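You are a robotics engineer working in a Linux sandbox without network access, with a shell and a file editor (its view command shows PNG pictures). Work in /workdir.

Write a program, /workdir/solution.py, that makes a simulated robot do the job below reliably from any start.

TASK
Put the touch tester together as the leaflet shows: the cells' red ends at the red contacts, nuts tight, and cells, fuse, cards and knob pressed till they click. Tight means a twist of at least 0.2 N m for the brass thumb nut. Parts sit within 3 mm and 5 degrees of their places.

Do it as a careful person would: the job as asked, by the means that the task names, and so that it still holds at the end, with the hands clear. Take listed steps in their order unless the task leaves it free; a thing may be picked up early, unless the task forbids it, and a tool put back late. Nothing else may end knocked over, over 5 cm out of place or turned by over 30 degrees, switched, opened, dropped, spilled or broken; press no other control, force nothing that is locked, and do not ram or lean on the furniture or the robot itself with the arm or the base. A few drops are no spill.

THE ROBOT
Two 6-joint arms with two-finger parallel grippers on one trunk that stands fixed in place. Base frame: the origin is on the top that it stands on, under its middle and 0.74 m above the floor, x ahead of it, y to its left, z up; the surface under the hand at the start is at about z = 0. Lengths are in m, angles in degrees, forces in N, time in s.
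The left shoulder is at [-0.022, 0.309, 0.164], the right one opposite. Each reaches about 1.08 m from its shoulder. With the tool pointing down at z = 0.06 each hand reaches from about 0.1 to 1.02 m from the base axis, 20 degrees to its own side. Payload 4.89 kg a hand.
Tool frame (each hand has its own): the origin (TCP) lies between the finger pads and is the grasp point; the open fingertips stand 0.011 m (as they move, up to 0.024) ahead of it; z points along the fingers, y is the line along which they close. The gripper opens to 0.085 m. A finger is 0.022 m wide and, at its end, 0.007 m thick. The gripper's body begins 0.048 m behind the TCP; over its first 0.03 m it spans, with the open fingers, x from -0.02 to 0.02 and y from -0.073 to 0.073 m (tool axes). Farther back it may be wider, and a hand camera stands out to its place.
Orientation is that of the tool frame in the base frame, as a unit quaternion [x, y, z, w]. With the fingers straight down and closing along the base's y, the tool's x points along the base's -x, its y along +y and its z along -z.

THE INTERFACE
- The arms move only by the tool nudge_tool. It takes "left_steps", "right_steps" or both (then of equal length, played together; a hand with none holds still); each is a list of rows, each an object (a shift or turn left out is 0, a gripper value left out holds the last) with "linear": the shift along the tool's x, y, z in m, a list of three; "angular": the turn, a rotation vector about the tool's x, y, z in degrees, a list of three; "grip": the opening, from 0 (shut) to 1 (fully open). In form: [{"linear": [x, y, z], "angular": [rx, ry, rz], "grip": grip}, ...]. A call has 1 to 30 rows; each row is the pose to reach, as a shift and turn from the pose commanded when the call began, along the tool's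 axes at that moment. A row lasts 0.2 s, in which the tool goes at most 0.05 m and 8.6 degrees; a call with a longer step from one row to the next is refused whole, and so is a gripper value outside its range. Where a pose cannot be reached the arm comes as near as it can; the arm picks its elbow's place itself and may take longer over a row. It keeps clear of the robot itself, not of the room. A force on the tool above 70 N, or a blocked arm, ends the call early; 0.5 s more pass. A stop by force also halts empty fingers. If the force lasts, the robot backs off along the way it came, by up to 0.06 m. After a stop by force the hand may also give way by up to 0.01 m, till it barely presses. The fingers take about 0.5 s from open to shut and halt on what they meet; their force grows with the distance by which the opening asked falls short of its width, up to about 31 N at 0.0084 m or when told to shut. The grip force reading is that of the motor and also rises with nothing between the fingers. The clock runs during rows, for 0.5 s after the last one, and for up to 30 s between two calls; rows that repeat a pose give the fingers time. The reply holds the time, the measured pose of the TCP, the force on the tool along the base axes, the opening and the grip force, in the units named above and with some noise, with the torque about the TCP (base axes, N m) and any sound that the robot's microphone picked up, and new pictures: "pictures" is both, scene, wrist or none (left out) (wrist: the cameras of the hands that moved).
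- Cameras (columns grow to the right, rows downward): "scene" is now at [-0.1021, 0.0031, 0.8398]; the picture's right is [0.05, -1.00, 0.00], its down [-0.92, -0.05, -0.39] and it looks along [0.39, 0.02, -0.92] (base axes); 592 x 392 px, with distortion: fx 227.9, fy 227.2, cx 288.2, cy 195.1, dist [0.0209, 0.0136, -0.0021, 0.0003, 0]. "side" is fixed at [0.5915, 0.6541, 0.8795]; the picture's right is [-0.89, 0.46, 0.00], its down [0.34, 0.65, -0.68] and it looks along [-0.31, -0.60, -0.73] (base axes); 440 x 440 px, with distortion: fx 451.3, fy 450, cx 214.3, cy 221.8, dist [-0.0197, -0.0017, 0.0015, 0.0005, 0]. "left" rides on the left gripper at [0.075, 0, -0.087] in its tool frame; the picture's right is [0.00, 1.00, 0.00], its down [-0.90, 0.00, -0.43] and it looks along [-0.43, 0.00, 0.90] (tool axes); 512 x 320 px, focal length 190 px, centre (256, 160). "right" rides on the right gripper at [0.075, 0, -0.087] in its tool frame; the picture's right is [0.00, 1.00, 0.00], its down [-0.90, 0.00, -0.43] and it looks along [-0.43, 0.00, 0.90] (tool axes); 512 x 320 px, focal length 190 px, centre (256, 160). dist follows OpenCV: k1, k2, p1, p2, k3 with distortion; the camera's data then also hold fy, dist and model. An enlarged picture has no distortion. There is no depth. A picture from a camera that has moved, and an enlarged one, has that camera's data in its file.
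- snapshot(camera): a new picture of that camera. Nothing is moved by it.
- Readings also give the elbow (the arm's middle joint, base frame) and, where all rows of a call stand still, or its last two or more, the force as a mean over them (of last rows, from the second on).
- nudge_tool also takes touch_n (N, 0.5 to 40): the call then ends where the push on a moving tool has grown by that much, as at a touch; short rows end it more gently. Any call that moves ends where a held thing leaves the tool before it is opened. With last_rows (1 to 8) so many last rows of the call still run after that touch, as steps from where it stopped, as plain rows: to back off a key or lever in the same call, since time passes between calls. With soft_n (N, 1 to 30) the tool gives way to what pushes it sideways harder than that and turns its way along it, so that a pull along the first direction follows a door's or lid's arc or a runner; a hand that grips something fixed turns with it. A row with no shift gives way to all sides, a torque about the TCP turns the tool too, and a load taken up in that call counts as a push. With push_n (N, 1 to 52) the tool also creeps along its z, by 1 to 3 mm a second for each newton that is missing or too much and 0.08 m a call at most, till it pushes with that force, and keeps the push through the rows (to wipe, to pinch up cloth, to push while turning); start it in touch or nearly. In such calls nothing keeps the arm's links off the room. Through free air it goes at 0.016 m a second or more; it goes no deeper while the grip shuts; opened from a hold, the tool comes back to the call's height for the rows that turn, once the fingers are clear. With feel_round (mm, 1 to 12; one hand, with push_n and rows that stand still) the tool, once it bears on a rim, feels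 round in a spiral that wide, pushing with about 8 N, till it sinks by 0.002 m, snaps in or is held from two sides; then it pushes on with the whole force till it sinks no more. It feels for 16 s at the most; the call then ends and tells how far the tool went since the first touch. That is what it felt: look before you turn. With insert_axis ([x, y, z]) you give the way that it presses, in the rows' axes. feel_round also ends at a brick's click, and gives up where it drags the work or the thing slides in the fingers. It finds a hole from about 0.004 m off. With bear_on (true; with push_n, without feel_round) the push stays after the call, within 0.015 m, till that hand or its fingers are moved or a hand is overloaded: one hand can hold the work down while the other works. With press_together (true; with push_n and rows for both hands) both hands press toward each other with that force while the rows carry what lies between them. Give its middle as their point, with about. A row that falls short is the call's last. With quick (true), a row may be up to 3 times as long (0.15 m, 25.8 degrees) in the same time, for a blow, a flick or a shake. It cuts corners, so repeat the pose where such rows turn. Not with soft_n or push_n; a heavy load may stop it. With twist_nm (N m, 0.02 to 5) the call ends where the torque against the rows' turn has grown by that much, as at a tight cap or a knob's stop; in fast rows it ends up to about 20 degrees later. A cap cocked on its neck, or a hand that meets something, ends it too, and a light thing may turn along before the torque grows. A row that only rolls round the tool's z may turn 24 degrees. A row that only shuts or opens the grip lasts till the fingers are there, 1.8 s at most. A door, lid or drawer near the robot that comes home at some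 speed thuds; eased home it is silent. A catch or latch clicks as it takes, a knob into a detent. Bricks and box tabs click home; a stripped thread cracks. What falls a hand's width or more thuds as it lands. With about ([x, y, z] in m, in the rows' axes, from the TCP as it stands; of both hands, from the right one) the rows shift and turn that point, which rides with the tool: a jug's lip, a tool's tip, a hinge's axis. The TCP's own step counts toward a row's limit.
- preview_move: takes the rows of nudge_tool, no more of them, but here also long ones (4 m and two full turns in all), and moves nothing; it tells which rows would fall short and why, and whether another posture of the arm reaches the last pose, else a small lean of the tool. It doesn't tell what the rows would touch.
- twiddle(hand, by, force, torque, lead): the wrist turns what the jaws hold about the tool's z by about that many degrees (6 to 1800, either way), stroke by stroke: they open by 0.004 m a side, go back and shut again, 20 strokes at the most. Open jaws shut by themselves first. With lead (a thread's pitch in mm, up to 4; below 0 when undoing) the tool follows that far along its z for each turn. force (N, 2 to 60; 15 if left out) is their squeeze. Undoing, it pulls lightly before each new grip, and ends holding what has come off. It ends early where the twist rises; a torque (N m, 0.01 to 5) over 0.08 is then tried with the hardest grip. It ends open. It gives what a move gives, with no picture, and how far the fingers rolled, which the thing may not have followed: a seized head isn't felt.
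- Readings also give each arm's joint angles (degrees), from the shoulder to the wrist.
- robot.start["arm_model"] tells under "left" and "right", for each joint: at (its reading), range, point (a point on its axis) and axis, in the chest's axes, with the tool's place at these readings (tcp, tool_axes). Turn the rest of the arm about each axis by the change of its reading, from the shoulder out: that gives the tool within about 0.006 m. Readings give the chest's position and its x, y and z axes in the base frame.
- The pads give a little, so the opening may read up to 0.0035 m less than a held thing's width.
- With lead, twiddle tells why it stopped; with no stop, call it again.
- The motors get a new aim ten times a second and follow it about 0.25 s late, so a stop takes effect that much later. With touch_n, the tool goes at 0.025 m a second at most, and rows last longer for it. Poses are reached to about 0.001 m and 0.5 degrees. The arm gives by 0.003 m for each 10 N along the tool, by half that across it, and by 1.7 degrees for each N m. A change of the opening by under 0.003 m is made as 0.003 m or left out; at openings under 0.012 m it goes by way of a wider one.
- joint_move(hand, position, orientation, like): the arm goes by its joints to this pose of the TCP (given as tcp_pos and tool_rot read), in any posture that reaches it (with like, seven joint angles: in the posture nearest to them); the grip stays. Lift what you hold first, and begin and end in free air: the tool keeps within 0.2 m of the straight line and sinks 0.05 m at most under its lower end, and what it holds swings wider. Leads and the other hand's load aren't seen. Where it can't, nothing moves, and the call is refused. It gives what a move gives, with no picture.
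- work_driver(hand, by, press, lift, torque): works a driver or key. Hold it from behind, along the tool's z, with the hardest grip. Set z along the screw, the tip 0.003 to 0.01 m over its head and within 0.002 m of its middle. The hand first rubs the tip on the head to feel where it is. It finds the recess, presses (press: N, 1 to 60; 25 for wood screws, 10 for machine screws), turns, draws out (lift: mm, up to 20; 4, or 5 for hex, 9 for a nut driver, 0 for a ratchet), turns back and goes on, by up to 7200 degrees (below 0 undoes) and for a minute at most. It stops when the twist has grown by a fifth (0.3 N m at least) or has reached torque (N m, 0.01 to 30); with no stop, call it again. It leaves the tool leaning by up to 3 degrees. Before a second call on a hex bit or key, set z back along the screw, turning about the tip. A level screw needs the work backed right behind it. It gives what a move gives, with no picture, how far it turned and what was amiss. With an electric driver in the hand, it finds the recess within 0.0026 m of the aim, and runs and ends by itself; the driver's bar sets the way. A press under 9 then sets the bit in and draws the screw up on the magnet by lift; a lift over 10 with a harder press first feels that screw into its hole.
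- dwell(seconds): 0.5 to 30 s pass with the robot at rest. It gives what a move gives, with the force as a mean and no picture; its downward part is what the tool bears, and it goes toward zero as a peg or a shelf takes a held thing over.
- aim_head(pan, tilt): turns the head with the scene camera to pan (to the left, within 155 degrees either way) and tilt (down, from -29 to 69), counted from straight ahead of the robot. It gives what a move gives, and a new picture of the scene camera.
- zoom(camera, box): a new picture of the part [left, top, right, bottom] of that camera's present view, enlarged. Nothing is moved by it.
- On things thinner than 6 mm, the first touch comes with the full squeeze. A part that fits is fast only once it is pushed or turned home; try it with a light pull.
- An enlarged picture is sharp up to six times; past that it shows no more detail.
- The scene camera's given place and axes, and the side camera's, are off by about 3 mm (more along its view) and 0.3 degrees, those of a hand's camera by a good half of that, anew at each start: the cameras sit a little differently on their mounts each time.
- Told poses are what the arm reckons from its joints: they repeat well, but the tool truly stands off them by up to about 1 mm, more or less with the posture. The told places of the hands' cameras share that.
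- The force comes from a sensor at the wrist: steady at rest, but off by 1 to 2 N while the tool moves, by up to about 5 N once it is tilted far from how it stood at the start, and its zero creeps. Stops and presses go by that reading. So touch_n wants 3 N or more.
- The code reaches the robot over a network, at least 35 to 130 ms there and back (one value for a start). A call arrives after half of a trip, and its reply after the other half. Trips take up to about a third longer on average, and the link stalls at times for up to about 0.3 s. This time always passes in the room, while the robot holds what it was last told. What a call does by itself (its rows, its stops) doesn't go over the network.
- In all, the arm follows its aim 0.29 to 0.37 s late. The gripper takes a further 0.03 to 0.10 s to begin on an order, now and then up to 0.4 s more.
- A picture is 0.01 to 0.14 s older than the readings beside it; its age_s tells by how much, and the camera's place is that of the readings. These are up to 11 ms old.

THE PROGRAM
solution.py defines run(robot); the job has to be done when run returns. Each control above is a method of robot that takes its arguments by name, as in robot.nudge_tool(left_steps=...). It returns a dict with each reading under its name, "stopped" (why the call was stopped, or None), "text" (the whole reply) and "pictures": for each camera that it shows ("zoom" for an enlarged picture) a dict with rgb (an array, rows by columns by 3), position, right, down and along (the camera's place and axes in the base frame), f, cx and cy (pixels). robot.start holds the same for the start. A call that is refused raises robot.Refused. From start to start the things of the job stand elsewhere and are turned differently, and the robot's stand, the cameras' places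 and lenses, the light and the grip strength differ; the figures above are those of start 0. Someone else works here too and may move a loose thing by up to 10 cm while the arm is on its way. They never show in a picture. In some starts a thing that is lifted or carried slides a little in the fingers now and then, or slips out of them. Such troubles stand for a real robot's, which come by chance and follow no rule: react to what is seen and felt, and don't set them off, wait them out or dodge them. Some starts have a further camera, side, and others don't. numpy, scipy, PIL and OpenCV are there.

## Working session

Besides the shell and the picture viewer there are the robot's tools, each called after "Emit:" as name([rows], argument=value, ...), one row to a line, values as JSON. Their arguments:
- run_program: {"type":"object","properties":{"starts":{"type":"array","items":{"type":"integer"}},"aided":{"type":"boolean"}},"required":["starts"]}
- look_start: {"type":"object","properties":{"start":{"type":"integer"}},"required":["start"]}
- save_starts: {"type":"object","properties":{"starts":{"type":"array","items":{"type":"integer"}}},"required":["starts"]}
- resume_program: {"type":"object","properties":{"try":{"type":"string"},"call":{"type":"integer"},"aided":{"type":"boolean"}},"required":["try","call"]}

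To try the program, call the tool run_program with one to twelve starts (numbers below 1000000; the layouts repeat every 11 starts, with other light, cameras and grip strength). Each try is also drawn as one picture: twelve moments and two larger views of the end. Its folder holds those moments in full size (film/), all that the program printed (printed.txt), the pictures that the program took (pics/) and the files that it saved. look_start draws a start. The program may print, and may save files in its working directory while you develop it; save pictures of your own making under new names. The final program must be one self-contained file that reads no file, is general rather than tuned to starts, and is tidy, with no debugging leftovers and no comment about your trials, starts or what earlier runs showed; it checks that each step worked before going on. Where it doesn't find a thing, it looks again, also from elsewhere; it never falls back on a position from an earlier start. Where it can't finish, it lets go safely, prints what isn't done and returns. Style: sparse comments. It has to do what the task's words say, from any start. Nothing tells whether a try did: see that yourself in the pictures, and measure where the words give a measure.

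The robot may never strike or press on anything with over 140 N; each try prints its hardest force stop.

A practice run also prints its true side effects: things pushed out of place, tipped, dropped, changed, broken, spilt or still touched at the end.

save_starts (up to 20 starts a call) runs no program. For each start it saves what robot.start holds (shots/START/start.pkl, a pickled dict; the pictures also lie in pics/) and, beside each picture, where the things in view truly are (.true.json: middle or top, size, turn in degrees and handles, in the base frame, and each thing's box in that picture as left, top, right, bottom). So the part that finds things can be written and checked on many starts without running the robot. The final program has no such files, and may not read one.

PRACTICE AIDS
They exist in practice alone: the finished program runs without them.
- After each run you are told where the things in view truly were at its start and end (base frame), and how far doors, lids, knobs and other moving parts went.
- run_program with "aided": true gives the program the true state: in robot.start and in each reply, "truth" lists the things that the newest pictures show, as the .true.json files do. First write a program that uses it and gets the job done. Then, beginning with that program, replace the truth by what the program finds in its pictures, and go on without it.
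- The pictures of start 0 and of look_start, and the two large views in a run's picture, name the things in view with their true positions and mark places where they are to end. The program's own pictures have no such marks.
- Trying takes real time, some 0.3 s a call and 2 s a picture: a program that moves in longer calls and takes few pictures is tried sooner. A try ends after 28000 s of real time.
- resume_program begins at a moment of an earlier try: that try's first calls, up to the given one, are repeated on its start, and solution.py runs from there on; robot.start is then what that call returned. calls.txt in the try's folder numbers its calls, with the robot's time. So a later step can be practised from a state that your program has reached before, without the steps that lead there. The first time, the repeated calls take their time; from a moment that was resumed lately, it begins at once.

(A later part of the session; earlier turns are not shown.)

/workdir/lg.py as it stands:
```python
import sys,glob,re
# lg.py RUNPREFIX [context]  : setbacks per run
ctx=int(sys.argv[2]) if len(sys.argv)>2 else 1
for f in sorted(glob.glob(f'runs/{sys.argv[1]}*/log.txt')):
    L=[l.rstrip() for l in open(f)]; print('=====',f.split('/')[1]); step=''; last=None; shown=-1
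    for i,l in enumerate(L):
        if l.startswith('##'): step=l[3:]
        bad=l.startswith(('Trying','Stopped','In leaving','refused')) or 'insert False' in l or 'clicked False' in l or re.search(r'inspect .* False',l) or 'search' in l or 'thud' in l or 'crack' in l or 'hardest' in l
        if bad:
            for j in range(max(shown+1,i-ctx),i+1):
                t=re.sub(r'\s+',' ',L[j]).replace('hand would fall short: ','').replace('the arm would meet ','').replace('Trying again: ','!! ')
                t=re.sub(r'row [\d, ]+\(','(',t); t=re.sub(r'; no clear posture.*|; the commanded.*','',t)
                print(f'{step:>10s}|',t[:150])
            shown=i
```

Emit:
run_program(starts=[85,86,87,88,89,90,91,92,93,94,95,79], aided=true)

```text
start 85: the program ran to its end; ended at 1319 s after 737 calls; force stops 0; side effects: none; picture: runs/042_start85/film.png
truly, at the start (base frame, m): touch tester chassis middle [0.229, 0.039, 0.026], turned -10.0 degrees; main board middle [0.096, -0.174, 0.02], turned 118.0 degrees; tester cover middle [0.234, 0.28, 0.014], turned -94.0 degrees; cell middle [0.401, -0.417, 0.009], turned -133.0 degrees; cell middle [0.416, -0.243, 0.009], turned 23.0 degrees; fuse middle [0.383, -0.155, 0.003], turned -159.0 degrees; brass thumb nut middle [0.01, 0.276, 0.007], turned 50.0 degrees; brass thumb nut middle [0.243, 0.55, 0.007], turned -168.0 degrees; round knob middle [0.161, 0.482, 0.008], turned 78.0 degrees; red model card middle [0.308, -0.142, 0.026], turned -90.0 degrees; blue model card middle [0.308, -0.238, 0.026], turned -90.0 degrees; yellow model card middle [0.308, -0.206, 0.026], turned -90.0 degrees; white model card middle [0.308, -0.111, 0.026], turned -90.0 degrees; tester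 leaflet middle [0.56, 0.04, 0.133], turned -78.0 degrees; sealed cragfil carton middle [0.617, -0.385, 0.052], turned -92.0 degrees; sealed cragfil carton middle [0.621, -0.255, 0.052], turned -89.0 degrees
truly, at the end (base frame, m): touch tester chassis middle [0.228, 0.04, 0.026], turned -11.0 degrees; main board middle [0.233, 0.069, 0.034], turned -11.0 degrees; tester cover middle [0.228, 0.039, 0.05], turned -11.0 degrees; cell middle [0.167, -0.001, 0.021], turned -11.0 degrees; cell middle [0.269, -0.021, 0.021], turned -11.0 degrees; fuse middle [0.218, -0.011, 0.021], turned -11.0 degrees; brass thumb nut middle [0.138, 0.037, 0.046], turned 74.0 degrees; brass thumb nut middle [0.311, 0.003, 0.046], turned 89.0 degrees; round knob middle [0.292, 0.058, 0.049], turned -17.0 degrees; red model card middle [0.184, 0.079, 0.041], turned -11.0 degrees; blue model card middle [0.212, 0.074, 0.041], turned -11.0 degrees; yellow model card middle [0.239, 0.068, 0.041], turned -11.0 degrees; white model card middle [0.267, 0.063, 0.041], turned -12.0 degrees; sealed ampelvo carton middle [0.619, 0.49, 0.051], turned -88.0 degrees; sealed cragfil carton middle [0.623, -0.51, 0.052], turned -88.0 degrees; sealed ampelvo carton middle [0.615, 0.615, 0.051], turned -90.0 degrees
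left 0 setbacks 1 real 1443 []

start 86: the program ran to its end; ended at 1442 s after 775 calls; force stops 0; side effects: none; picture: runs/042_start86/film.png
truly, at the start (base frame, m): touch tester chassis middle [0.257, 0.155, 0.026], turned 81.0 degrees; main board middle [0.142, -0.101, 0.026], turned -10.0 degrees; tester cover middle [0.247, 0.406, 0.014], turned -96.0 degrees; cell middle [0.126, -0.243, 0.013], turned -18.0 degrees; cell middle [0.47, -0.149, 0.009], turned 165.0 degrees; fuse middle [0.378, -0.039, 0.003], turned 79.0 degrees; brass thumb nut middle [0.217, 0.6, 0.007], turned -49.0 degrees; brass thumb nut middle [0.465, 0.462, 0.007], turned -16.0 degrees; round knob middle [0.323, 0.587, 0.008], turned -56.0 degrees; red model card middle [0.308, -0.038, 0.026], turned -84.0 degrees; blue model card middle [0.318, -0.134, 0.026], turned -84.0 degrees; yellow model card middle [0.315, -0.102, 0.026], turned -84.0 degrees; white model card middle [0.305, -0.007, 0.026], turned -84.0 degrees; tester leaflet middle [0.559, 0.165, 0.133], turned -94.0 degrees; sealed ampelvo carton middle [0.611, 0.46, 0.051], turned -92.0 degrees; sealed ampelvo carton middle [0.619, 0.59, 0.051], turned -88.0 degrees
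truly, at the end (base frame, m): touch tester chassis middle [0.256, 0.156, 0.026], turned 81.0 degrees; main board middle [0.226, 0.16, 0.034], turned 81.0 degrees; tester cover middle [0.256, 0.156, 0.05], turned 81.0 degrees; cell middle [0.315, 0.199, 0.021], turned 81.0 degrees; cell middle [0.299, 0.096, 0.021], turned 81.0 degrees; fuse middle [0.307, 0.147, 0.021], turned 81.0 degrees; brass thumb nut middle [0.29, 0.239, 0.046], turned -151.0 degrees; brass thumb nut middle [0.261, 0.066, 0.046], turned -87.0 degrees; round knob middle [0.236, 0.219, 0.049], turned 173.0 degrees; red model card middle [0.218, 0.111, 0.041], turned -99.0 degrees; blue model card middle [0.223, 0.138, 0.041], turned -99.0 degrees; yellow model card middle [0.227, 0.166, 0.041], turned -99.0 degrees; white model card middle [0.232, 0.194, 0.041], turned -99.0 degrees; sealed ampelvo carton middle [0.611, 0.46, 0.051], turned -92.0 degrees; sealed ampelvo carton middle [0.619, 0.59, 0.051], turned -88.0 degrees; sealed cragfil carton middle [0.623, -0.41, 0.052], turned -88.0 degrees
left 0 setbacks 0 real 1503 []

start 87: the program ran to its end; ended at 607 s after 488 calls; force stops 0; side effects: none; picture: runs/042_start87/film.png
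truly, at the start (base frame, m): touch tester chassis middle [0.295, -0.161, 0.026], turned -94.0 degrees; main board middle [0.069, -0.584, 0.02], turned 84.0 degrees; tester cover middle [0.224, 0.131, 0.014], turned -110.0 degrees; cell middle [0.301, -0.588, 0.009], turned -41.0 degrees; cell middle [0.471, -0.497, 0.009], turned 83.0 degrees; fuse middle [0.386, -0.306, 0.003], turned -26.0 degrees; brass thumb nut middle [0.209, 0.341, 0.007], turned -160.0 degrees; brass thumb nut middle [0.46, 0.211, 0.007], turned -62.0 degrees; round knob middle [0.168, 0.292, 0.008], turned 54.0 degrees; red model card middle [0.304, -0.35, 0.026], turned -91.0 degrees; blue model card middle [0.303, -0.446, 0.026], turned -91.0 degrees; yellow model card middle [0.304, -0.414, 0.026], turned -91.0 degrees; white model card middle [0.304, -0.319, 0.026], turned -91.0 degrees; tester leaflet middle [0.553, -0.156, 0.133], turned -79.0 degrees; sealed cragfil carton middle [0.621, -0.455, 0.052], turned -89.0 degrees; sealed ampelvo carton middle [0.611, 0.16, 0.051], turned -92.0 degrees
truly, at the end (base frame, m): touch tester chassis middle [0.295, -0.161, 0.026], turned -94.0 degrees; main board middle [0.324, -0.163, 0.034], turned -94.0 degrees; tester cover middle [0.224, 0.131, 0.014], turned -110.0 degrees; cell middle [0.246, -0.106, 0.021], turned -93.0 degrees; cell middle [0.511, -0.437, 0.009], turned 76.0 degrees; fuse middle [0.386, -0.306, 0.003], turned -26.0 degrees; brass thumb nut middle [0.209, 0.341, 0.007], turned -160.0 degrees; brass thumb nut middle [0.46, 0.211, 0.007], turned -62.0 degrees; round knob middle [0.168, 0.292, 0.008], turned 54.0 degrees; red model card middle [0.304, -0.35, 0.026], turned -91.0 degrees; blue model card middle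 [0.303, -0.446, 0.026], turned -91.0 degrees; yellow model card middle [0.304, -0.414, 0.026], turned -91.0 degrees; white model card middle [0.304, -0.319, 0.026], turned -91.0 degrees; sealed cragfil carton middle [0.617, -0.585, 0.052], turned -93.0 degrees; sealed cragfil carton middle [0.621, -0.455, 0.052], turned -89.0 degrees; slotted card holder middle [0.304, -0.382, 0.009], turned -91.0 degrees
left 10 setbacks 17 real 629 ['Stopped: the cell could not be fitted. Not fitted: cell, fus']

start 88: the program ran to its end; ended at 1271 s after 714 calls; force stops 0; side effects: none; picture: runs/042_start88/film.png
truly, at the start (base frame, m): touch tester chassis middle [0.29, -0.072, 0.026], turned 2.0 degrees; main board middle [0.388, -0.285, 0.018], turned 83.0 degrees; tester cover middle [0.19, 0.16, 0.014], turned -80.0 degrees; cell middle [0.349, -0.478, 0.009], turned 29.0 degrees; cell middle [0.434, -0.414, 0.009], turned 166.0 degrees; fuse middle [0.158, -0.266, 0.01], turned -22.0 degrees; brass thumb nut middle [0.171, 0.34, 0.007], turned 112.0 degrees; brass thumb nut middle [0.262, 0.338, 0.007], turned 140.0 degrees; round knob middle [0.218, 0.45, 0.008], turned -176.0 degrees; red model card middle [0.308, -0.242, 0.026], turned -90.0 degrees; blue model card middle [0.308, -0.338, 0.026], turned -90.0 degrees; yellow model card middle [0.308, -0.306, 0.026], turned -90.0 degrees; white model card middle [0.308, -0.211, 0.026], turned -90.0 degrees; tester leaflet middle [0.583, -0.031, 0.133], turned -81.0 degrees; sealed cragfil carton middle [0.617, -0.485, 0.052], turned -92.0 degrees; sealed cragfil carton middle [0.621, -0.355, 0.052], turned -89.0 degrees
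truly, at the end (base frame, m): touch tester chassis middle [0.29, -0.071, 0.026], turned 2.0 degrees; main board middle [0.289, -0.041, 0.034], turned 2.0 degrees; tester cover middle [0.29, -0.071, 0.05], turned 2.0 degrees; cell middle [0.344, -0.121, 0.021], turned 3.0 degrees; cell middle [0.24, -0.125, 0.021], turned 2.0 degrees; brass thumb nut middle [0.203, -0.094, 0.046], turned 88.0 degrees; brass thumb nut middle [0.379, -0.088, 0.046], turned 70.0 degrees; round knob middle [0.349, -0.039, 0.049], turned 158.0 degrees; red model card middle [0.239, -0.042, 0.041], turned 2.0 degrees; blue model card middle [0.267, -0.041, 0.041], turned 2.0 degrees; yellow model card middle [0.295, -0.04, 0.041], turned 2.0 degrees; white model card middle [0.322, -0.04, 0.041], turned 3.0 degrees; sealed ampelvo carton middle [0.615, 0.515, 0.051], turned -90.0 degrees; sealed cragfil carton middle [0.617, -0.485, 0.052], turned -92.0 degrees; sealed cragfil carton middle [0.623, -0.61, 0.052], turned -88.0 degrees; cell rest middle [0.253, -0.425, 0.007], turned -90.0 degrees
left 0 setbacks 0 real 1404 []

start 89: the program ran to its end; ended at 1329 s after 723 calls; force stops 0; side effects: none; picture: runs/042_start89/film.png
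truly, at the start (base frame, m): touch tester chassis middle [0.218, 0.006, 0.026], turned -18.0 degrees; main board middle [0.04, -0.215, 0.028], turned -3.0 degrees; tester cover middle [0.218, 0.249, 0.014], turned -88.0 degrees; cell middle [0.288, -0.458, 0.009], turned -126.0 degrees; cell middle [0.345, -0.406, 0.009], turned 40.0 degrees; fuse middle [0.362, -0.248, 0.003], turned 127.0 degrees; brass thumb nut middle [0.288, 0.418, 0.007], turned -91.0 degrees; brass thumb nut middle [0.24, 0.515, 0.007], turned -4.0 degrees; round knob middle [0.349, 0.426, 0.008], turned -157.0 degrees; red model card middle [0.247, -0.183, 0.026], turned -87.0 degrees; blue model card middle [0.252, -0.278, 0.026], turned -87.0 degrees; yellow model card middle [0.25, -0.246, 0.026], turned -87.0 degrees; white model card middle [0.246, -0.151, 0.026], turned -87.0 degrees; tester leaflet middle [0.514, 0.012, 0.133], turned -104.0 degrees; sealed cragfil carton middle [0.567, -0.435, 0.052], turned -92.0 degrees; sealed cragfil carton middle [0.571, -0.305, 0.052], turned -89.0 degrees
truly, at the end (base frame, m): touch tester chassis middle [0.217, 0.008, 0.026], turned -18.0 degrees; main board middle [0.227, 0.036, 0.034], turned -18.0 degrees; tester cover middle [0.218, 0.007, 0.05], turned -18.0 degrees; cell middle [0.251, -0.058, 0.021], turned -18.0 degrees; cell middle [0.152, -0.026, 0.021], turned -18.0 degrees; fuse middle [0.201, -0.042, 0.021], turned 162.0 degrees; brass thumb nut middle [0.295, -0.039, 0.046], turned -171.0 degrees; brass thumb nut middle [0.128, 0.016, 0.046], turned -126.0 degrees; round knob middle [0.284, 0.017, 0.049], turned 140.0 degrees; red model card middle [0.18, 0.051, 0.041], turned -18.0 degrees; blue model card middle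 [0.206, 0.043, 0.041], turned -17.0 degrees; yellow model card middle [0.233, 0.034, 0.041], turned -18.0 degrees; white model card middle [0.26, 0.025, 0.041], turned -18.0 degrees; sealed ampelvo carton middle [0.565, 0.565, 0.051], turned -90.0 degrees; sealed cragfil carton middle [0.573, -0.56, 0.052], turned -88.0 degrees; sealed cragfil carton middle [0.567, -0.435, 0.052], turned -92.0 degrees
left 0 setbacks 2 real 1436 []

start 90: the program ran to its end; ended at 1357 s after 756 calls; force stops 0; side effects: none; picture: runs/042_start90/film.png
truly, at the start (base frame, m): touch tester chassis middle [0.308, 0.058, 0.026], turned -82.0 degrees; main board middle [0.083, -0.174, 0.026], turned -84.0 degrees; tester cover middle [0.309, 0.31, 0.014], turned -7.0 degrees; cell middle [0.16, -0.343, 0.009], turned 65.0 degrees; cell middle [0.254, -0.208, 0.009], turned 116.0 degrees; fuse middle [0.293, -0.132, 0.003], turned -85.0 degrees; brass thumb nut middle [0.355, 0.555, 0.007], turned 74.0 degrees; brass thumb nut middle [0.376, 0.473, 0.007], turned 126.0 degrees; round knob middle [0.199, 0.441, 0.008], turned -107.0 degrees; red model card middle [0.387, -0.147, 0.026], turned -82.0 degrees; blue model card middle [0.401, -0.242, 0.026], turned -82.0 degrees; yellow model card middle [0.396, -0.21, 0.026], turned -82.0 degrees; white model card middle [0.382, -0.116, 0.026], turned -82.0 degrees; sealed cragfil carton middle [0.621, -0.255, 0.052], turned -89.0 degrees; tester leaflet middle [0.559, 0.029, 0.133], turned -94.0 degrees; slotted card holder middle [0.392, -0.179, 0.009], turned -82.0 degrees
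truly, at the end (base frame, m): touch tester chassis middle [0.307, 0.059, 0.026], turned -81.0 degrees; main board middle [0.337, 0.064, 0.034], turned -82.0 degrees; tester cover middle [0.307, 0.06, 0.05], turned -81.0 degrees; cell middle [0.248, 0.103, 0.021], turned -81.0 degrees; cell middle [0.264, 0.0, 0.021], turned -82.0 degrees; fuse middle [0.256, 0.052, 0.021], turned 98.0 degrees; brass thumb nut middle [0.274, 0.143, 0.046], turned -11.0 degrees; brass thumb nut middle [0.301, -0.031, 0.046], turned 21.0 degrees; round knob middle [0.346, 0.005, 0.049], turned -167.0 degrees; red model card middle [0.33, 0.114, 0.041], turned -82.0 degrees; blue model card middle [0.334, 0.086, 0.041], turned -81.0 degrees; yellow model card middle [0.338, 0.058, 0.041], turned -81.0 degrees; white model card middle [0.342, 0.03, 0.041], turned -81.0 degrees; sealed ampelvo carton middle [0.619, 0.49, 0.051], turned -88.0 degrees; sealed cragfil carton middle [0.623, -0.51, 0.052], turned -88.0 degrees; sealed ampelvo carton middle [0.615, 0.615, 0.051], turned -90.0 degrees
left 0 setbacks 1 real 1496 []

start 91: the program ran to its end; ended at 1612 s after 855 calls; force stops 0; side effects: none; picture: runs/042_start91/film.png
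truly, at the start (base frame, m): touch tester chassis middle [0.3, 0.01, 0.026], turned -91.0 degrees; main board middle [0.111, -0.165, 0.018], turned -88.0 degrees; tester cover middle [0.329, 0.267, 0.014], turned -13.0 degrees; cell middle [0.189, -0.377, 0.009], turned 67.0 degrees; cell middle [0.323, -0.445, 0.011], turned -66.0 degrees; fuse middle [0.434, -0.132, 0.003], turned 59.0 degrees; brass thumb nut middle [0.062, 0.19, 0.007], turned 105.0 degrees; brass thumb nut middle [0.22, 0.449, 0.007], turned 23.0 degrees; round knob middle [0.116, 0.317, 0.008], turned 15.0 degrees; red model card middle [0.322, -0.204, 0.026], turned -88.0 degrees; blue model card middle [0.326, -0.3, 0.026], turned -88.0 degrees; yellow model card middle [0.324, -0.268, 0.026], turned -88.0 degrees; white model card middle [0.32, -0.173, 0.026], turned -88.0 degrees; tester leaflet middle [0.574, -0.006, 0.133], turned -89.0 degrees; sealed cragfil carton middle [0.623, -0.56, 0.052], turned -88.0 degrees; sealed cragfil carton middle [0.617, -0.435, 0.052], turned -92.0 degrees
truly, at the end (base frame, m): touch tester chassis middle [0.298, 0.01, 0.026], turned -91.0 degrees; main board middle [0.327, 0.01, 0.034], turned -91.0 degrees; tester cover middle [0.298, 0.01, 0.05], turned -91.0 degrees; cell middle [0.247, 0.063, 0.021], turned -91.0 degrees; cell middle [0.245, -0.041, 0.021], turned -91.0 degrees; fuse middle [0.246, 0.011, 0.021], turned 89.0 degrees; brass thumb nut middle [0.279, 0.099, 0.046], turned 132.0 degrees; brass thumb nut middle [0.276, -0.077, 0.046], turned 26.0 degrees; round knob middle [0.327, -0.05, 0.049], turned 165.0 degrees; red model card middle [0.328, 0.059, 0.041], turned -90.0 degrees; blue model card middle [0.328, 0.032,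 0.041], turned -91.0 degrees; yellow model card middle [0.327, 0.004, 0.041], turned -91.0 degrees; white model card middle [0.327, -0.025, 0.041], turned -90.0 degrees; sealed ampelvo carton middle [0.615, 0.565, 0.051], turned -90.0 degrees; cell rest middle [0.362, -0.388, 0.007], turned -81.0 degrees; sealed cragfil carton middle [0.623, -0.56, 0.052], turned -88.0 degrees
left 0 setbacks 8 real 1687 []

start 92: the program ran to its end; ended at 1482 s after 825 calls; force stops 0; side effects: none; picture: runs/042_start92/film.png
truly, at the start (base frame, m): touch tester chassis middle [0.306, -0.057, 0.026], turned 178.0 degrees; main board middle [0.068, -0.134, 0.028], turned -146.0 degrees; tester cover middle [0.198, 0.223, 0.014], turned -171.0 degrees; cell middle [0.303, -0.42, 0.013], turned -3.0 degrees; cell middle [0.402, -0.4, 0.009], turned 12.0 degrees; fuse middle [0.358, -0.265, 0.003], turned -152.0 degrees; brass thumb nut middle [0.194, 0.394, 0.007], turned -33.0 degrees; brass thumb nut middle [0.319, 0.423, 0.007], turned -95.0 degrees; round knob middle [0.403, 0.342, 0.008], turned 100.0 degrees; red model card middle [0.3, -0.245, 0.026], turned -94.0 degrees; blue model card middle [0.294, -0.34, 0.026], turned -94.0 degrees; yellow model card middle [0.296, -0.308, 0.026], turned -94.0 degrees; white model card middle [0.302, -0.214, 0.026], turned -94.0 degrees; tester leaflet middle [0.592, -0.062, 0.133], turned -84.0 degrees; sealed ampelvo carton middle [0.611, 0.26, 0.051], turned -91.0 degrees; sealed cragfil carton middle [0.617, -0.485, 0.052], turned -92.0 degrees
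truly, at the end (base frame, m): touch tester chassis middle [0.305, -0.055, 0.026], turned 178.0 degrees; main board middle [0.303, -0.085, 0.034], turned 178.0 degrees; tester cover middle [0.304, -0.055, 0.05], turned 177.0 degrees; cell middle [0.255, -0.001, 0.021], turned 178.0 degrees; cell middle [0.359, -0.005, 0.021], turned 177.0 degrees; fuse middle [0.307, -0.003, 0.021], turned 178.0 degrees; brass thumb nut middle [0.394, -0.039, 0.046], turned -76.0 degrees; brass thumb nut middle [0.218, -0.032, 0.046], turned 175.0 degrees; round knob middle [0.243, -0.082, 0.049], turned 73.0 degrees; red model card middle [0.353, -0.087, 0.041], turned -3.0 degrees; blue model card middle [0.325, -0.086, 0.041], turned -3.0 degrees; yellow model card middle [0.297, -0.084, 0.041], turned -2.0 degrees; white model card middle [0.269, -0.083, 0.041], turned -2.0 degrees; sealed ampelvo carton middle [0.615, 0.515, 0.051], turned -90.0 degrees; sealed cragfil carton middle [0.617, -0.485, 0.052], turned -92.0 degrees; cell rest middle [0.288, -0.417, 0.007], turned -96.0 degrees
left 0 setbacks 4 real 1535 []

start 93: the program ran to its end; ended at 1478 s after 838 calls; force stops 0; side effects: none; picture: runs/042_start93/film.png
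truly, at the start (base frame, m): touch tester chassis middle [0.175, -0.152, 0.026], turned -168.0 degrees; main board middle [0.199, -0.512, 0.031], turned 4.0 degrees; tester cover middle [0.244, 0.132, 0.014], turned -102.0 degrees; cell middle [0.231, -0.612, 0.009], turned 132.0 degrees; cell middle [0.336, -0.578, 0.009], turned 18.0 degrees; fuse middle [0.347, -0.464, 0.003], turned -13.0 degrees; brass thumb nut middle [0.071, 0.237, 0.007], turned 60.0 degrees; brass thumb nut middle [0.32, 0.313, 0.007], turned 165.0 degrees; round knob middle [0.383, 0.223, 0.008], turned 109.0 degrees; red model card middle [0.362, -0.235, 0.026], turned -88.0 degrees; blue model card middle [0.365, -0.331, 0.026], turned -88.0 degrees; yellow model card middle [0.364, -0.299, 0.026], turned -88.0 degrees; white model card middle [0.36, -0.204, 0.026], turned -88.0 degrees; tester leaflet middle [0.531, -0.146, 0.133], turned -88.0 degrees; cell rest middle [0.207, -0.525, 0.007], turned -101.0 degrees; sealed cragfil carton middle [0.623, -0.71, 0.052], turned -88.0 degrees
truly, at the end (base frame, m): touch tester chassis middle [0.174, -0.154, 0.026], turned -167.0 degrees; main board middle [0.181, -0.183, 0.034], turned -167.0 degrees; tester cover middle [0.174, -0.154, 0.05], turned -166.0 degrees; cell middle [0.112, -0.115, 0.021], turned -167.0 degrees; cell middle [0.213, -0.091, 0.021], turned -167.0 degrees; fuse middle [0.162, -0.103, 0.021], turned 13.0 degrees; brass thumb nut middle [0.255, -0.114, 0.046], turned -92.0 degrees; brass thumb nut middle [0.084, -0.155, 0.046], turned 53.0 degrees; round knob middle [0.122, -0.197, 0.049], turned 80.0 degrees; red model card middle [0.229, -0.171, 0.041], turned 13.0 degrees; blue model card middle [0.202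, -0.178, 0.041], turned 13.0 degrees; yellow model card middle [0.175, -0.184, 0.041], turned 13.0 degrees; white model card middle [0.148, -0.191, 0.041], turned 14.0 degrees; sealed cragfil carton middle [0.617, -0.585, 0.052], turned -92.0 degrees; sealed cragfil carton middle [0.621, -0.455, 0.052], turned -89.0 degrees; sealed ampelvo carton middle [0.615, 0.415, 0.051], turned -90.0 degrees
left 0 setbacks 4 real 1511 []

start 94: the program ran to its end; ended at 1370 s after 772 calls; force stops 0; side effects: none; picture: runs/042_start94/film.png
truly, at the start (base frame, m): touch tester chassis middle [0.296, -0.053, 0.026], turned -100.0 degrees; main board middle [0.087, -0.216, 0.031], turned -170.0 degrees; tester cover middle [0.329, 0.231, 0.014], turned 90.0 degrees; cell middle [0.355, -0.543, 0.009], turned -104.0 degrees; cell middle [0.428, -0.395, 0.009], turned 78.0 degrees; fuse middle [0.385, -0.245, 0.003], turned 77.0 degrees; brass thumb nut middle [0.096, 0.298, 0.007], turned 39.0 degrees; brass thumb nut middle [0.173, 0.187, 0.007], turned -100.0 degrees; round knob middle [0.192, 0.453, 0.008], turned 48.0 degrees; red model card middle [0.308, -0.242, 0.026], turned -90.0 degrees; blue model card middle [0.308, -0.338, 0.026], turned -90.0 degrees; yellow model card middle [0.308, -0.306, 0.026], turned -90.0 degrees; white model card middle [0.308, -0.211, 0.026], turned -90.0 degrees; tester leaflet middle [0.588, -0.051, 0.133], turned -87.0 degrees; sealed cragfil carton middle [0.617, -0.485, 0.052], turned -92.0 degrees; sealed cragfil carton middle [0.623, -0.61, 0.052], turned -88.0 degrees
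truly, at the end (base frame, m): touch tester chassis middle [0.294, -0.053, 0.026], turned -100.0 degrees; main board middle [0.323, -0.058, 0.034], turned -100.0 degrees; tester cover middle [0.294, -0.053, 0.05], turned -100.0 degrees; cell middle [0.234, -0.095, 0.021], turned -99.0 degrees; cell middle [0.252, 0.007, 0.021], turned -99.0 degrees; fuse middle [0.243, -0.044, 0.021], turned -100.0 degrees; brass thumb nut middle [0.26, -0.136, 0.046], turned 34.0 degrees; brass thumb nut middle [0.289, 0.037, 0.046], turned -114.0 degrees; round knob middle [0.313, -0.117, 0.049], turned -33.0 degrees; red model card middle [0.332, -0.008, 0.041], turned -100.0 degrees; blue model card middle [0.327, -0.036, 0.041], turned -100.0 degrees; yellow model card middle [0.322, -0.064, 0.041], turned -100.0 degrees; white model card middle [0.318, -0.091, 0.041], turned -100.0 degrees; sealed ampelvo carton middle [0.615, 0.515, 0.051], turned -90.0 degrees; sealed cragfil carton middle [0.617, -0.485, 0.052], turned -92.0 degrees; sealed cragfil carton middle [0.623, -0.61, 0.052], turned -88.0 degrees
left 0 setbacks 2 real 1450 []

start 95: the program ran to its end; ended at 2095 s after 1101 calls; force stops 3, the hardest at 70 N; side effects: none; picture: runs/042_start95/film.png
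truly, at the start (base frame, m): touch tester chassis middle [0.22, 0.141, 0.026], turned -84.0 degrees; main board middle [0.124, -0.093, 0.025], turned -174.0 degrees; tester cover middle [0.297, 0.407, 0.014], turned 77.0 degrees; cell middle [0.11, -0.201, 0.009], turned 25.0 degrees; cell middle [0.249, -0.305, 0.009], turned -34.0 degrees; fuse middle [0.247, -0.076, 0.008], turned 0.0 degrees; brass thumb nut middle [0.257, 0.572, 0.007], turned 31.0 degrees; brass thumb nut middle [0.339, 0.57, 0.007], turned -79.0 degrees; round knob middle [0.382, 0.62, 0.008], turned 126.0 degrees; red model card middle [0.373, 0.02, 0.026], turned -90.0 degrees; blue model card middle [0.372, -0.076, 0.026], turned -90.0 degrees; yellow model card middle [0.372, -0.044, 0.026], turned -90.0 degrees; white model card middle [0.373, 0.051, 0.026], turned -90.0 degrees; sealed ampelvo carton middle [0.619, 0.59, 0.051], turned -88.0 degrees; sealed ampelvo carton middle [0.611, 0.46, 0.051], turned -92.0 degrees; tester leaflet middle [0.531, 0.162, 0.133], turned -87.0 degrees
truly, at the end (base frame, m): touch tester chassis middle [0.217, 0.143, 0.026], turned -85.0 degrees; main board middle [0.247, 0.146, 0.034], turned -85.0 degrees; tester cover middle [0.217, 0.142, 0.05], turned -85.0 degrees; cell middle [0.16, 0.19, 0.021], turned -85.0 degrees; cell middle [0.17, 0.087, 0.021], turned -85.0 degrees; fuse middle [0.165, 0.138, 0.021], turned -85.0 degrees; brass thumb nut middle [0.205, 0.054, 0.046], turned -107.0 degrees; brass thumb nut middle [0.189, 0.229, 0.046], turned 164.0 degrees; round knob middle [0.252, 0.086, 0.049], turned 162.0 degrees; red model card middle [0.242, 0.195, 0.041], turned -85.0 degrees; blue model card middle [0.245, 0.167, 0.041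], turned -85.0 degrees; yellow model card middle [0.247, 0.14, 0.041], turned -85.0 degrees; white model card middle [0.25, 0.111, 0.041], turned -85.0 degrees; sealed ampelvo carton middle [0.611, 0.46, 0.051], turned -92.0 degrees; sealed ampelvo carton middle [0.619, 0.59, 0.051], turned -88.0 degrees; sealed cragfil carton middle [0.623, -0.41, 0.052], turned -88.0 degrees
left 0 setbacks 8 real 2231 []

start 79: the program ran to its end; ended at 1629 s after 720 calls; force stops 0; side effects: none; picture: runs/042_start79/film.png
truly, at the start (base frame, m): touch tester chassis middle [0.308, 0.058, 0.026], turned -82.0 degrees; main board middle [0.083, -0.174, 0.026], turned -84.0 degrees; tester cover middle [0.309, 0.31, 0.014], turned -7.0 degrees; cell middle [0.16, -0.343, 0.009], turned 65.0 degrees; cell middle [0.254, -0.208, 0.009], turned 116.0 degrees; fuse middle [0.293, -0.132, 0.003], turned -85.0 degrees; brass thumb nut middle [0.355, 0.555, 0.007], turned 74.0 degrees; brass thumb nut middle [0.376, 0.473, 0.007], turned 126.0 degrees; round knob middle [0.199, 0.441, 0.008], turned -107.0 degrees; red model card middle [0.387, -0.147, 0.026], turned -82.0 degrees; blue model card middle [0.401, -0.242, 0.026], turned -82.0 degrees; yellow model card middle [0.396, -0.21, 0.026], turned -82.0 degrees; white model card middle [0.382, -0.116, 0.026], turned -82.0 degrees; sealed cragfil carton middle [0.621, -0.255, 0.052], turned -89.0 degrees; sealed cragfil carton middle [0.617, -0.385, 0.052], turned -93.0 degrees; sealed ampelvo carton middle [0.611, 0.36, 0.051], turned -92.0 degrees
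truly, at the end (base frame, m): touch tester chassis middle [0.306, 0.059, 0.026], turned -81.0 degrees; main board middle [0.336, 0.064, 0.034], turned -81.0 degrees; tester cover middle [0.306, 0.059, 0.05], turned -81.0 degrees; cell middle [0.263, 0.0, 0.021], turned -81.0 degrees; brass thumb nut middle [0.273, 0.143, 0.046], turned -28.0 degrees; brass thumb nut middle [0.3, -0.031, 0.046], turned 27.0 degrees; round knob middle [0.345, 0.005, 0.049], turned 175.0 degrees; red model card middle [0.328, 0.114, 0.041], turned -81.0 degrees; blue model card middle [0.332, 0.086, 0.041], turned -81.0 degrees; yellow model card middle [0.336, 0.058, 0.041], turned -81.0 degrees; white model card middle [0.341, 0.031, 0.041], turned -81.0 degrees; sealed ampelvo carton middle [0.619, 0.49, 0.051], turned -88.0 degrees; sealed cragfil carton middle [0.623, -0.51, 0.052], turned -88.0 degrees; sealed ampelvo carton middle [0.615, 0.615, 0.051], turned -90.0 degrees; sealed cragfil carton middle [0.617, -0.385, 0.052], turned -93.0 degrees; sealed ampelvo carton middle [0.611, 0.36, 0.051], turned -92.0 degrees
left 0 setbacks 0 real 1798 []
```

```bash
cd /workdir && python lg.py 042_start87 2 | cut -c1-170 | head -50
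```

```text
===== 042_start87
    2 cell|  [183] inspect cell right True [ 471. -497.4 9. ] [-0. 0. 83.1] err [-0.1 -0.8 0. ]
    2 cell|  plan ('stage', 'right', 'w64.2', 'g22 t7') 8s at [324.4 197.9 8.4] [ 1.000e-01 -1.000e-01 1.767e+02]
    2 cell| !! the cell did not come between the pads.
    2 cell|  (touch ['', '[ 0.1 -0.4 -0.2] F [0.3 0.4 0.3]'] w [85.1, 78.1] )
    2 cell|  [201] inspect cell right False [ 470.5 -497.4 9. ] [-0. 0. 83.3] err [-40.5 -60.8 0. ]
    2 cell|  [210] inspect cell left False [ 470.5 -497.4 9. ] [-0. 0. 83.3] err [-40.5 -60.8 0. ]
    2 cell|  [360] search cell [ 498. -440. 34.] up [-0.02 -0. 1. ] true [([246.0, -106.0, 21.0], -93.0, 0), ([511.0, -437.0, 9.0], 76.0, 9)]
    2 cell|  [367] inspect cell right True [ 511.1 -437.7 9. ] [ 0. -0. 76.1] err [ 0. -1. 0.]
    2 cell|  plan None 4s at [262.2 234.2 8.5] [ 1.000e-01 -1.000e-01 1.698e+02]
    2 cell| !! the cell cannot be gripped where it lies.
    2 cell|  [375] inspect cell right True [ 511.1 -437.8 9. ] [ 0. -0. 76.2] err [ 0. -1.2 0. ]
    2 cell|  plan None 4s at [262.4 234.2 8.5] [ 1.000e-01 -1.000e-01 1.698e+02]
    2 cell| !! the cell cannot be gripped where it lies.
    2 cell|  [383] inspect cell right True [ 511.2 -437.9 9. ] [ 0. -0. 76.2] err [ 0.1 -1.3 0. ]
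    2 cell|  plan None 4s at [262.4 234.3 8.5] [ 1.000e-01 -1.000e-01 1.698e+02]
    2 cell| !! the cell cannot be gripped where it lies.
    2 cell|  [391] inspect cell right True [ 511.3 -437.8 9. ] [ 0. -0. 76.3] err [ 0.2 -1.2 0. ]
    2 cell|  plan None 5s at [262.4 234.4 8.5] [ 1.000e-01 -1.000e-01 1.699e+02]
    2 cell| !! the cell cannot be gripped where it lies.
    2 cell|  [400] inspect cell right True [ 511.1 -437.9 9. ] [ 0. -0. 76.2] err [ 0. -1.2 0. ]
    2 cell|  plan None 4s at [262.4 234.2 8.5] [ 1.000e-01 -1.000e-01 1.698e+02]
    2 cell| !! the cell cannot be gripped where it lies.
    2 cell|  [408] inspect cell right True [ 511.3 -437.8 9. ] [ 0. -0. 76.2] err [ 0.2 -1.2 0. ]
    2 cell|  plan None 4s at [262.4 234.3 8.5] [ 1.000e-01 -1.000e-01 1.698e+02]
    2 cell| !! the cell cannot be gripped where it lies.
    2 cell|  [416] inspect cell right True [ 511.2 -437.8 9. ] [ 0. -0. 76.2] err [ 0.1 -1.2 0. ]
    2 cell|  plan None 4s at [262.4 234.3 8.5] [ 1.000e-01 -1.000e-01 1.698e+02]
    2 cell| !! the cell cannot be gripped where it lies.
    2 cell|  [424] inspect cell right True [ 511.4 -437.9 9. ] [ 0. -0. 76.2] err [ 0.3 -1.3 0. ]
    2 cell|  plan None 4s at [262.4 234.5 8.5] [ 1.000e-01 -1.000e-01 1.698e+02]
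    2 cell| !! the cell cannot be gripped where it lies.
    2 cell|  [432] inspect cell right True [ 511.5 -437.9 9. ] [ 0. -0. 76.1] err [ 0.4 -1.3 0. ]
    2 cell|  plan None 4s at [262.5 234.5 8.5] [ 1.000e-01 -1.000e-01 1.697e+02]
    2 cell| !! the cell cannot be gripped where it lies.
    2 cell|  [440] inspect cell right True [ 511.5 -437.8 9. ] [ 0. -0. 76.2] err [ 0.4 -1.2 0. ]
    2 cell|  plan None 4s at [262.4 234.5 8.5] [ 1.000e-01 -1.000e-01 1.698e+02]
    2 cell| !! the cell cannot be gripped where it lies.
    2 cell|  [448] inspect cell right True [ 511.3 -437.8 9. ] [ 0. -0. 76.1] err [ 0.2 -1.2 0. ]
    2 cell|  plan None 4s at [262.3 234.4 8.5] [ 1.000e-01 -1.000e-01 1.697e+02]
    2 cell| !! the cell cannot be gripped where it lies.
    2 cell|  [456] inspect cell right True [ 511.2 -437.8 9. ] [ 0. -0. 76.2] err [ 0.1 -1.2 0. ]
    2 cell|  plan None 4s at [262.4 234.3 8.5] [ 1.000e-01 -1.000e-01 1.698e+02]
    2 cell| !! the cell cannot be gripped where it lies.
    2 cell|  [464] inspect cell right True [ 511.1 -437.8 9. ] [ 0. -0. 76.2] err [-0. -1.2 0. ]
    2 cell|  plan None 4s at [262.4 234.1 8.5] [ 1.000e-01 -1.000e-01 1.698e+02]
    2 cell| !! the cell cannot be gripped where it lies.
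    2 cell|  [472] inspect cell right True [ 511.2 -437.9 9. ] [ 0. -0. 76.2] err [ 0.1 -1.3 0. ]
    2 cell|  plan None 4s at [262.5 234.3 8.5] [ 1.000e-01 -1.000e-01 1.699e+02]
    2 cell| !! the cell cannot be gripped where it lies.
```

```bash
cd /workdir && for s in 85 89 90 91 92 93 94 95; do python lg.py 042_start$s 1 | grep -v "(touch" | cut -c1-150; done
```

```text
===== 042_start85
     5 nut|  plan ('direct', 'right', 'w25.4', 'g8 t15') 2s at [-259.3 192.7 0.4] [-0.1 0. 15.8]
     5 nut| !! there is no way to the nut.
===== 042_start89
   0 board|  plan ('direct', 'left', 'w38.1', 'g8 t15') 0s at [ -99.5 -263.5 11. ] [ 1.4 -7.9 15.5]
   0 board| !! there is no way to the board.
   0 board|  plan ('direct', 'left', 'w38.1', 'g29 t31') 1s at [ -99.6 -263.6 11.3] [ 1.5 -7.8 15.4]
   0 board| !! there is no way to the board.
===== 042_start90
    3 fuse|  plan ('pass', 'left', 'w19.0', 'g0 t1') 1s at [196.2 -43.3 1.3] [-126.1 2.4 126.1]
    3 fuse| !! the fuse is no longer where it was.
    3 fuse|  [245] inspect fuse right False [ 293.6 -142.3 2.3] [-73.6 66.4 73.6] err [-20.4 -48.5 -0.7]
    3 fuse|  [254] inspect fuse left False [ 293.6 -142.3 2.3] [-73.6 66.4 73.6] err [-20.4 -48.5 -0.7]
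    3 fuse|  [269] search fuse [313. -84. 2.] up [-1. -0. -0.] true [([313.0, -84.0, 3.0], -80.0, 90)]
===== 042_start91
     6 nut|  [418] nudge_tool | stopped in (left hand): the held thing left the tool
     6 nut| !! the left arm was stopped on its way: stopped in (left hand): the held thing left the tool
     6 nut|  [432] search nut [262. 504. 7.] up [ 0. -0. -1.] true []
   11 knob| preview: left (row 11: the robot's body; short by 0.042 m and 0.0 degrees; another posture of the arm reaches the last p
   11 knob| !! there is no way to the knob.
   11 knob| preview: left (row 6: the robot's body; short by 0.006 m and 0.0 degrees; another posture of the arm reaches the last
   11 knob| !! there is no way to the knob.
   11 knob| preview: left (row 8: the robot's body; short by 0.004 m and 0.0 degrees; another posture of the arm reaches the last
   11 knob| !! there is no way to the knob.
   11 knob| preview: left (row 7: the robot's body; short by 0.004 m and 0.0 degrees; another posture of the arm reaches the last
   11 knob| !! there is no way to the knob.
   11 knob| preview: left (row 11: the robot's body; short by 0.005 m and 0.0 degrees; another posture of the arm reaches the la
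   11 knob| !! there is no way to the knob.
   11 knob| preview: left (row 6: the robot's body; short by 0.034 m and 0.0 degrees; another posture of the arm reaches the last pos
   11 knob| !! there is no way to the knob.
   11 knob| preview: left (row 10: the robot's body; short by 0.035 m and 0.0 degrees; another posture of the arm reaches the last p
   11 knob| !! there is no way to the knob.
===== 042_start92
   0 board|  plan ('direct', 'right', 'w38.1', 'g0 t17') 0s at [232.3 86.2 12.3] [ 0.8 8.1 36.2]
   0 board| !! the board is no longer where it was.
   0 board|  [106] inspect board right False [ 70.4 -133.3 12.3] [ 10.6 -1.2 -146. ] err [55.9 15.3 9. ]
   0 board|  [114] inspect board left False [ 70.4 -133.3 12.3] [ 10.6 -1.2 -146. ] err [55.9 15.3 9. ]
   0 board|  [128] search board [ 11. -146. 20.] up [-0.03 0.05 1. ] true [([12.0, -149.0, 21.0], -145.0, 2)]
    2 cell|  plan ('direct', 'right', 'w18.0', 'g10 t53') 3s at [-11.9 363.2 15.5] [ -0.2 -0.4 179.4]
    2 cell| !! the fingers met something beside the cell.
    2 cell|  plan ('stage', 'left', 'w64.3', 'g35 t25') 14s at [-11.5 362.9 15.5] [ -0.7 -0.4 179.3]
    2 cell| !! the cell did not come between the pads.
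    2 cell|  plan ('direct', 'right', 'w18.0', 'g11 t44') 3s at [-33.8 365.9 15.5] [ 0.2 -0.4 179.1]
    2 cell| !! the fingers met something beside the cell.
===== 042_start93
   4 cover|  [327] took right w11.6/12.0 lean 0 c1
   4 cover| !! the cover slipped out of the fingers.
   4 cover| !! the right arm was stopped on its way: fell short.
   4 cover|  [352] laid down at [196. 94.]
   4 cover| !! the cover would not go into its seat.
     5 nut|  [431] nudge_tool | stopped in (left hand): the held thing left the tool
     5 nut| !! the left arm was stopped on its way: stopped in (left hand): the held thing left the tool
     5 nut|  [445] search nut [120. 149. 7.] up [ 0. 0. -1.] true []
===== 042_start94
    3 fuse|  [237] gauge 0.67 slide [-0.6 0. -1.2] [ 0. -9.3 0.2] err [ 0.4 0.2 -1. ]
    3 fuse| !! the fuse was missed in passing it on.
    3 fuse|  [259] laid down at [112. 90.]
    3 fuse| !! the fuse would not go into its seat.
===== 042_start95
    2 cell| ## 2 cell
    2 cell|  [186] inspect cell right False [ 250.4 -305.5 13.2] [ -0.5 -1.6 -33.4] err [ 26.1 -70.3 4.1]
    2 cell|  [196] inspect cell left False [ 250.4 -305.5 13.2] [ -0.5 -1.6 -33.4] err [ 26.1 -70.3 4.1]
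    2 cell|  [211] search cell [ 223. -234. 9.] up [-0. 0. 1.] true [([163.0, 187.0, 21.0], -84.0, 19), ([224.0, -235.0, 9.0], -44.0, 9)]
    3 fuse|  [306] nudge_tool | stopped in (right hand): the force on the tool passed its limit at 70 N (the readings are from after the stop)
    3 fuse| !! the fuse did not come between the pads.
    3 fuse|  plan ('pass', 'right', 'w19.0', 'g0 t94') 17s at [208.9 10.2 5.9] [-37.5 93.4 31.7]
    3 fuse| !! the fingers met something beside the fuse.
    3 fuse|  [356] nudge_tool | stopped in (right hand): the force on the tool passed its limit at 70 N (the readings are from after the stop)
    3 fuse| !! the fuse did not come between the pads.
    3 fuse|  [373] search fuse [261. -67. 2.] up [-1. 0. 0.] true [([262.0, -67.0, 3.0], 133.0, 90)]
    3 fuse|  [389] nudge_tool | stopped in (left hand): the force on the tool passed its limit at 70 N (the readings are from after the stop)
    3 fuse| !! the fuse did not come between the pads.
    3 fuse|  [441] gauge 0.57 slide [-0.5 0. -1.7] [ 0. -11.1 0.1] err [0.3 0.1 0.3]
    3 fuse| !! the fuse was missed in passing it on.
    3 fuse|  [463] laid down at [ 90. -82.]
    3 fuse| !! the fuse would not go into its seat.
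   11 knob|  [920] took left w21.7/21.8 lean 0 c0
   11 knob|  [922] nudge_tool | heard: thud / stopped in (left hand): the held thing left the tool
   11 knob| !! the left arm was stopped on its way: stopped in (left hand): the held thing left the tool
   11 knob|  [936] search knob [462. 673. 16.] up [-1. -0. 0.02] true [([465.0, 674.0, 11.0], 166.0, 89)]
   11 knob|  [985] nudge_tool | the right tool went since the first touch: [0.0029, 0.0001, -0.0009]
   11 knob|  [986] insert False touch [-0.3 -0.6 11.3] F [ 0.4 -0.8 0.6] end [ 2.8 -1.5 31.1] F [ 0.9 -1.5 -0.8]
   11 knob|  [1002] nudge_tool | the right tool went since the first touch: [0.0033, 0.0, -0.0001]
   11 knob|  [1003] insert False touch [ 0.1 0.6 10.7] F [ 0.9 -0.7 0.8] end [ 3.4 -0.4 31.5] F [ 1. -0.9 -0.8]
   11 knob|  [1019] nudge_tool | the right tool went since the first touch: [0.0032, 0.0005, -0.0001]
   11 knob|  [1020] insert False touch [-0.1 0.4 10.5] F [ 0.3 -0.4 0.6] end [ 3.5 -0.6 31.4] F [ 1.2 -0.8 -0.7]
   11 knob|  [1028] laid down at [ 90. -90.]
   11 knob| !! the knob would not go into its seat.
```

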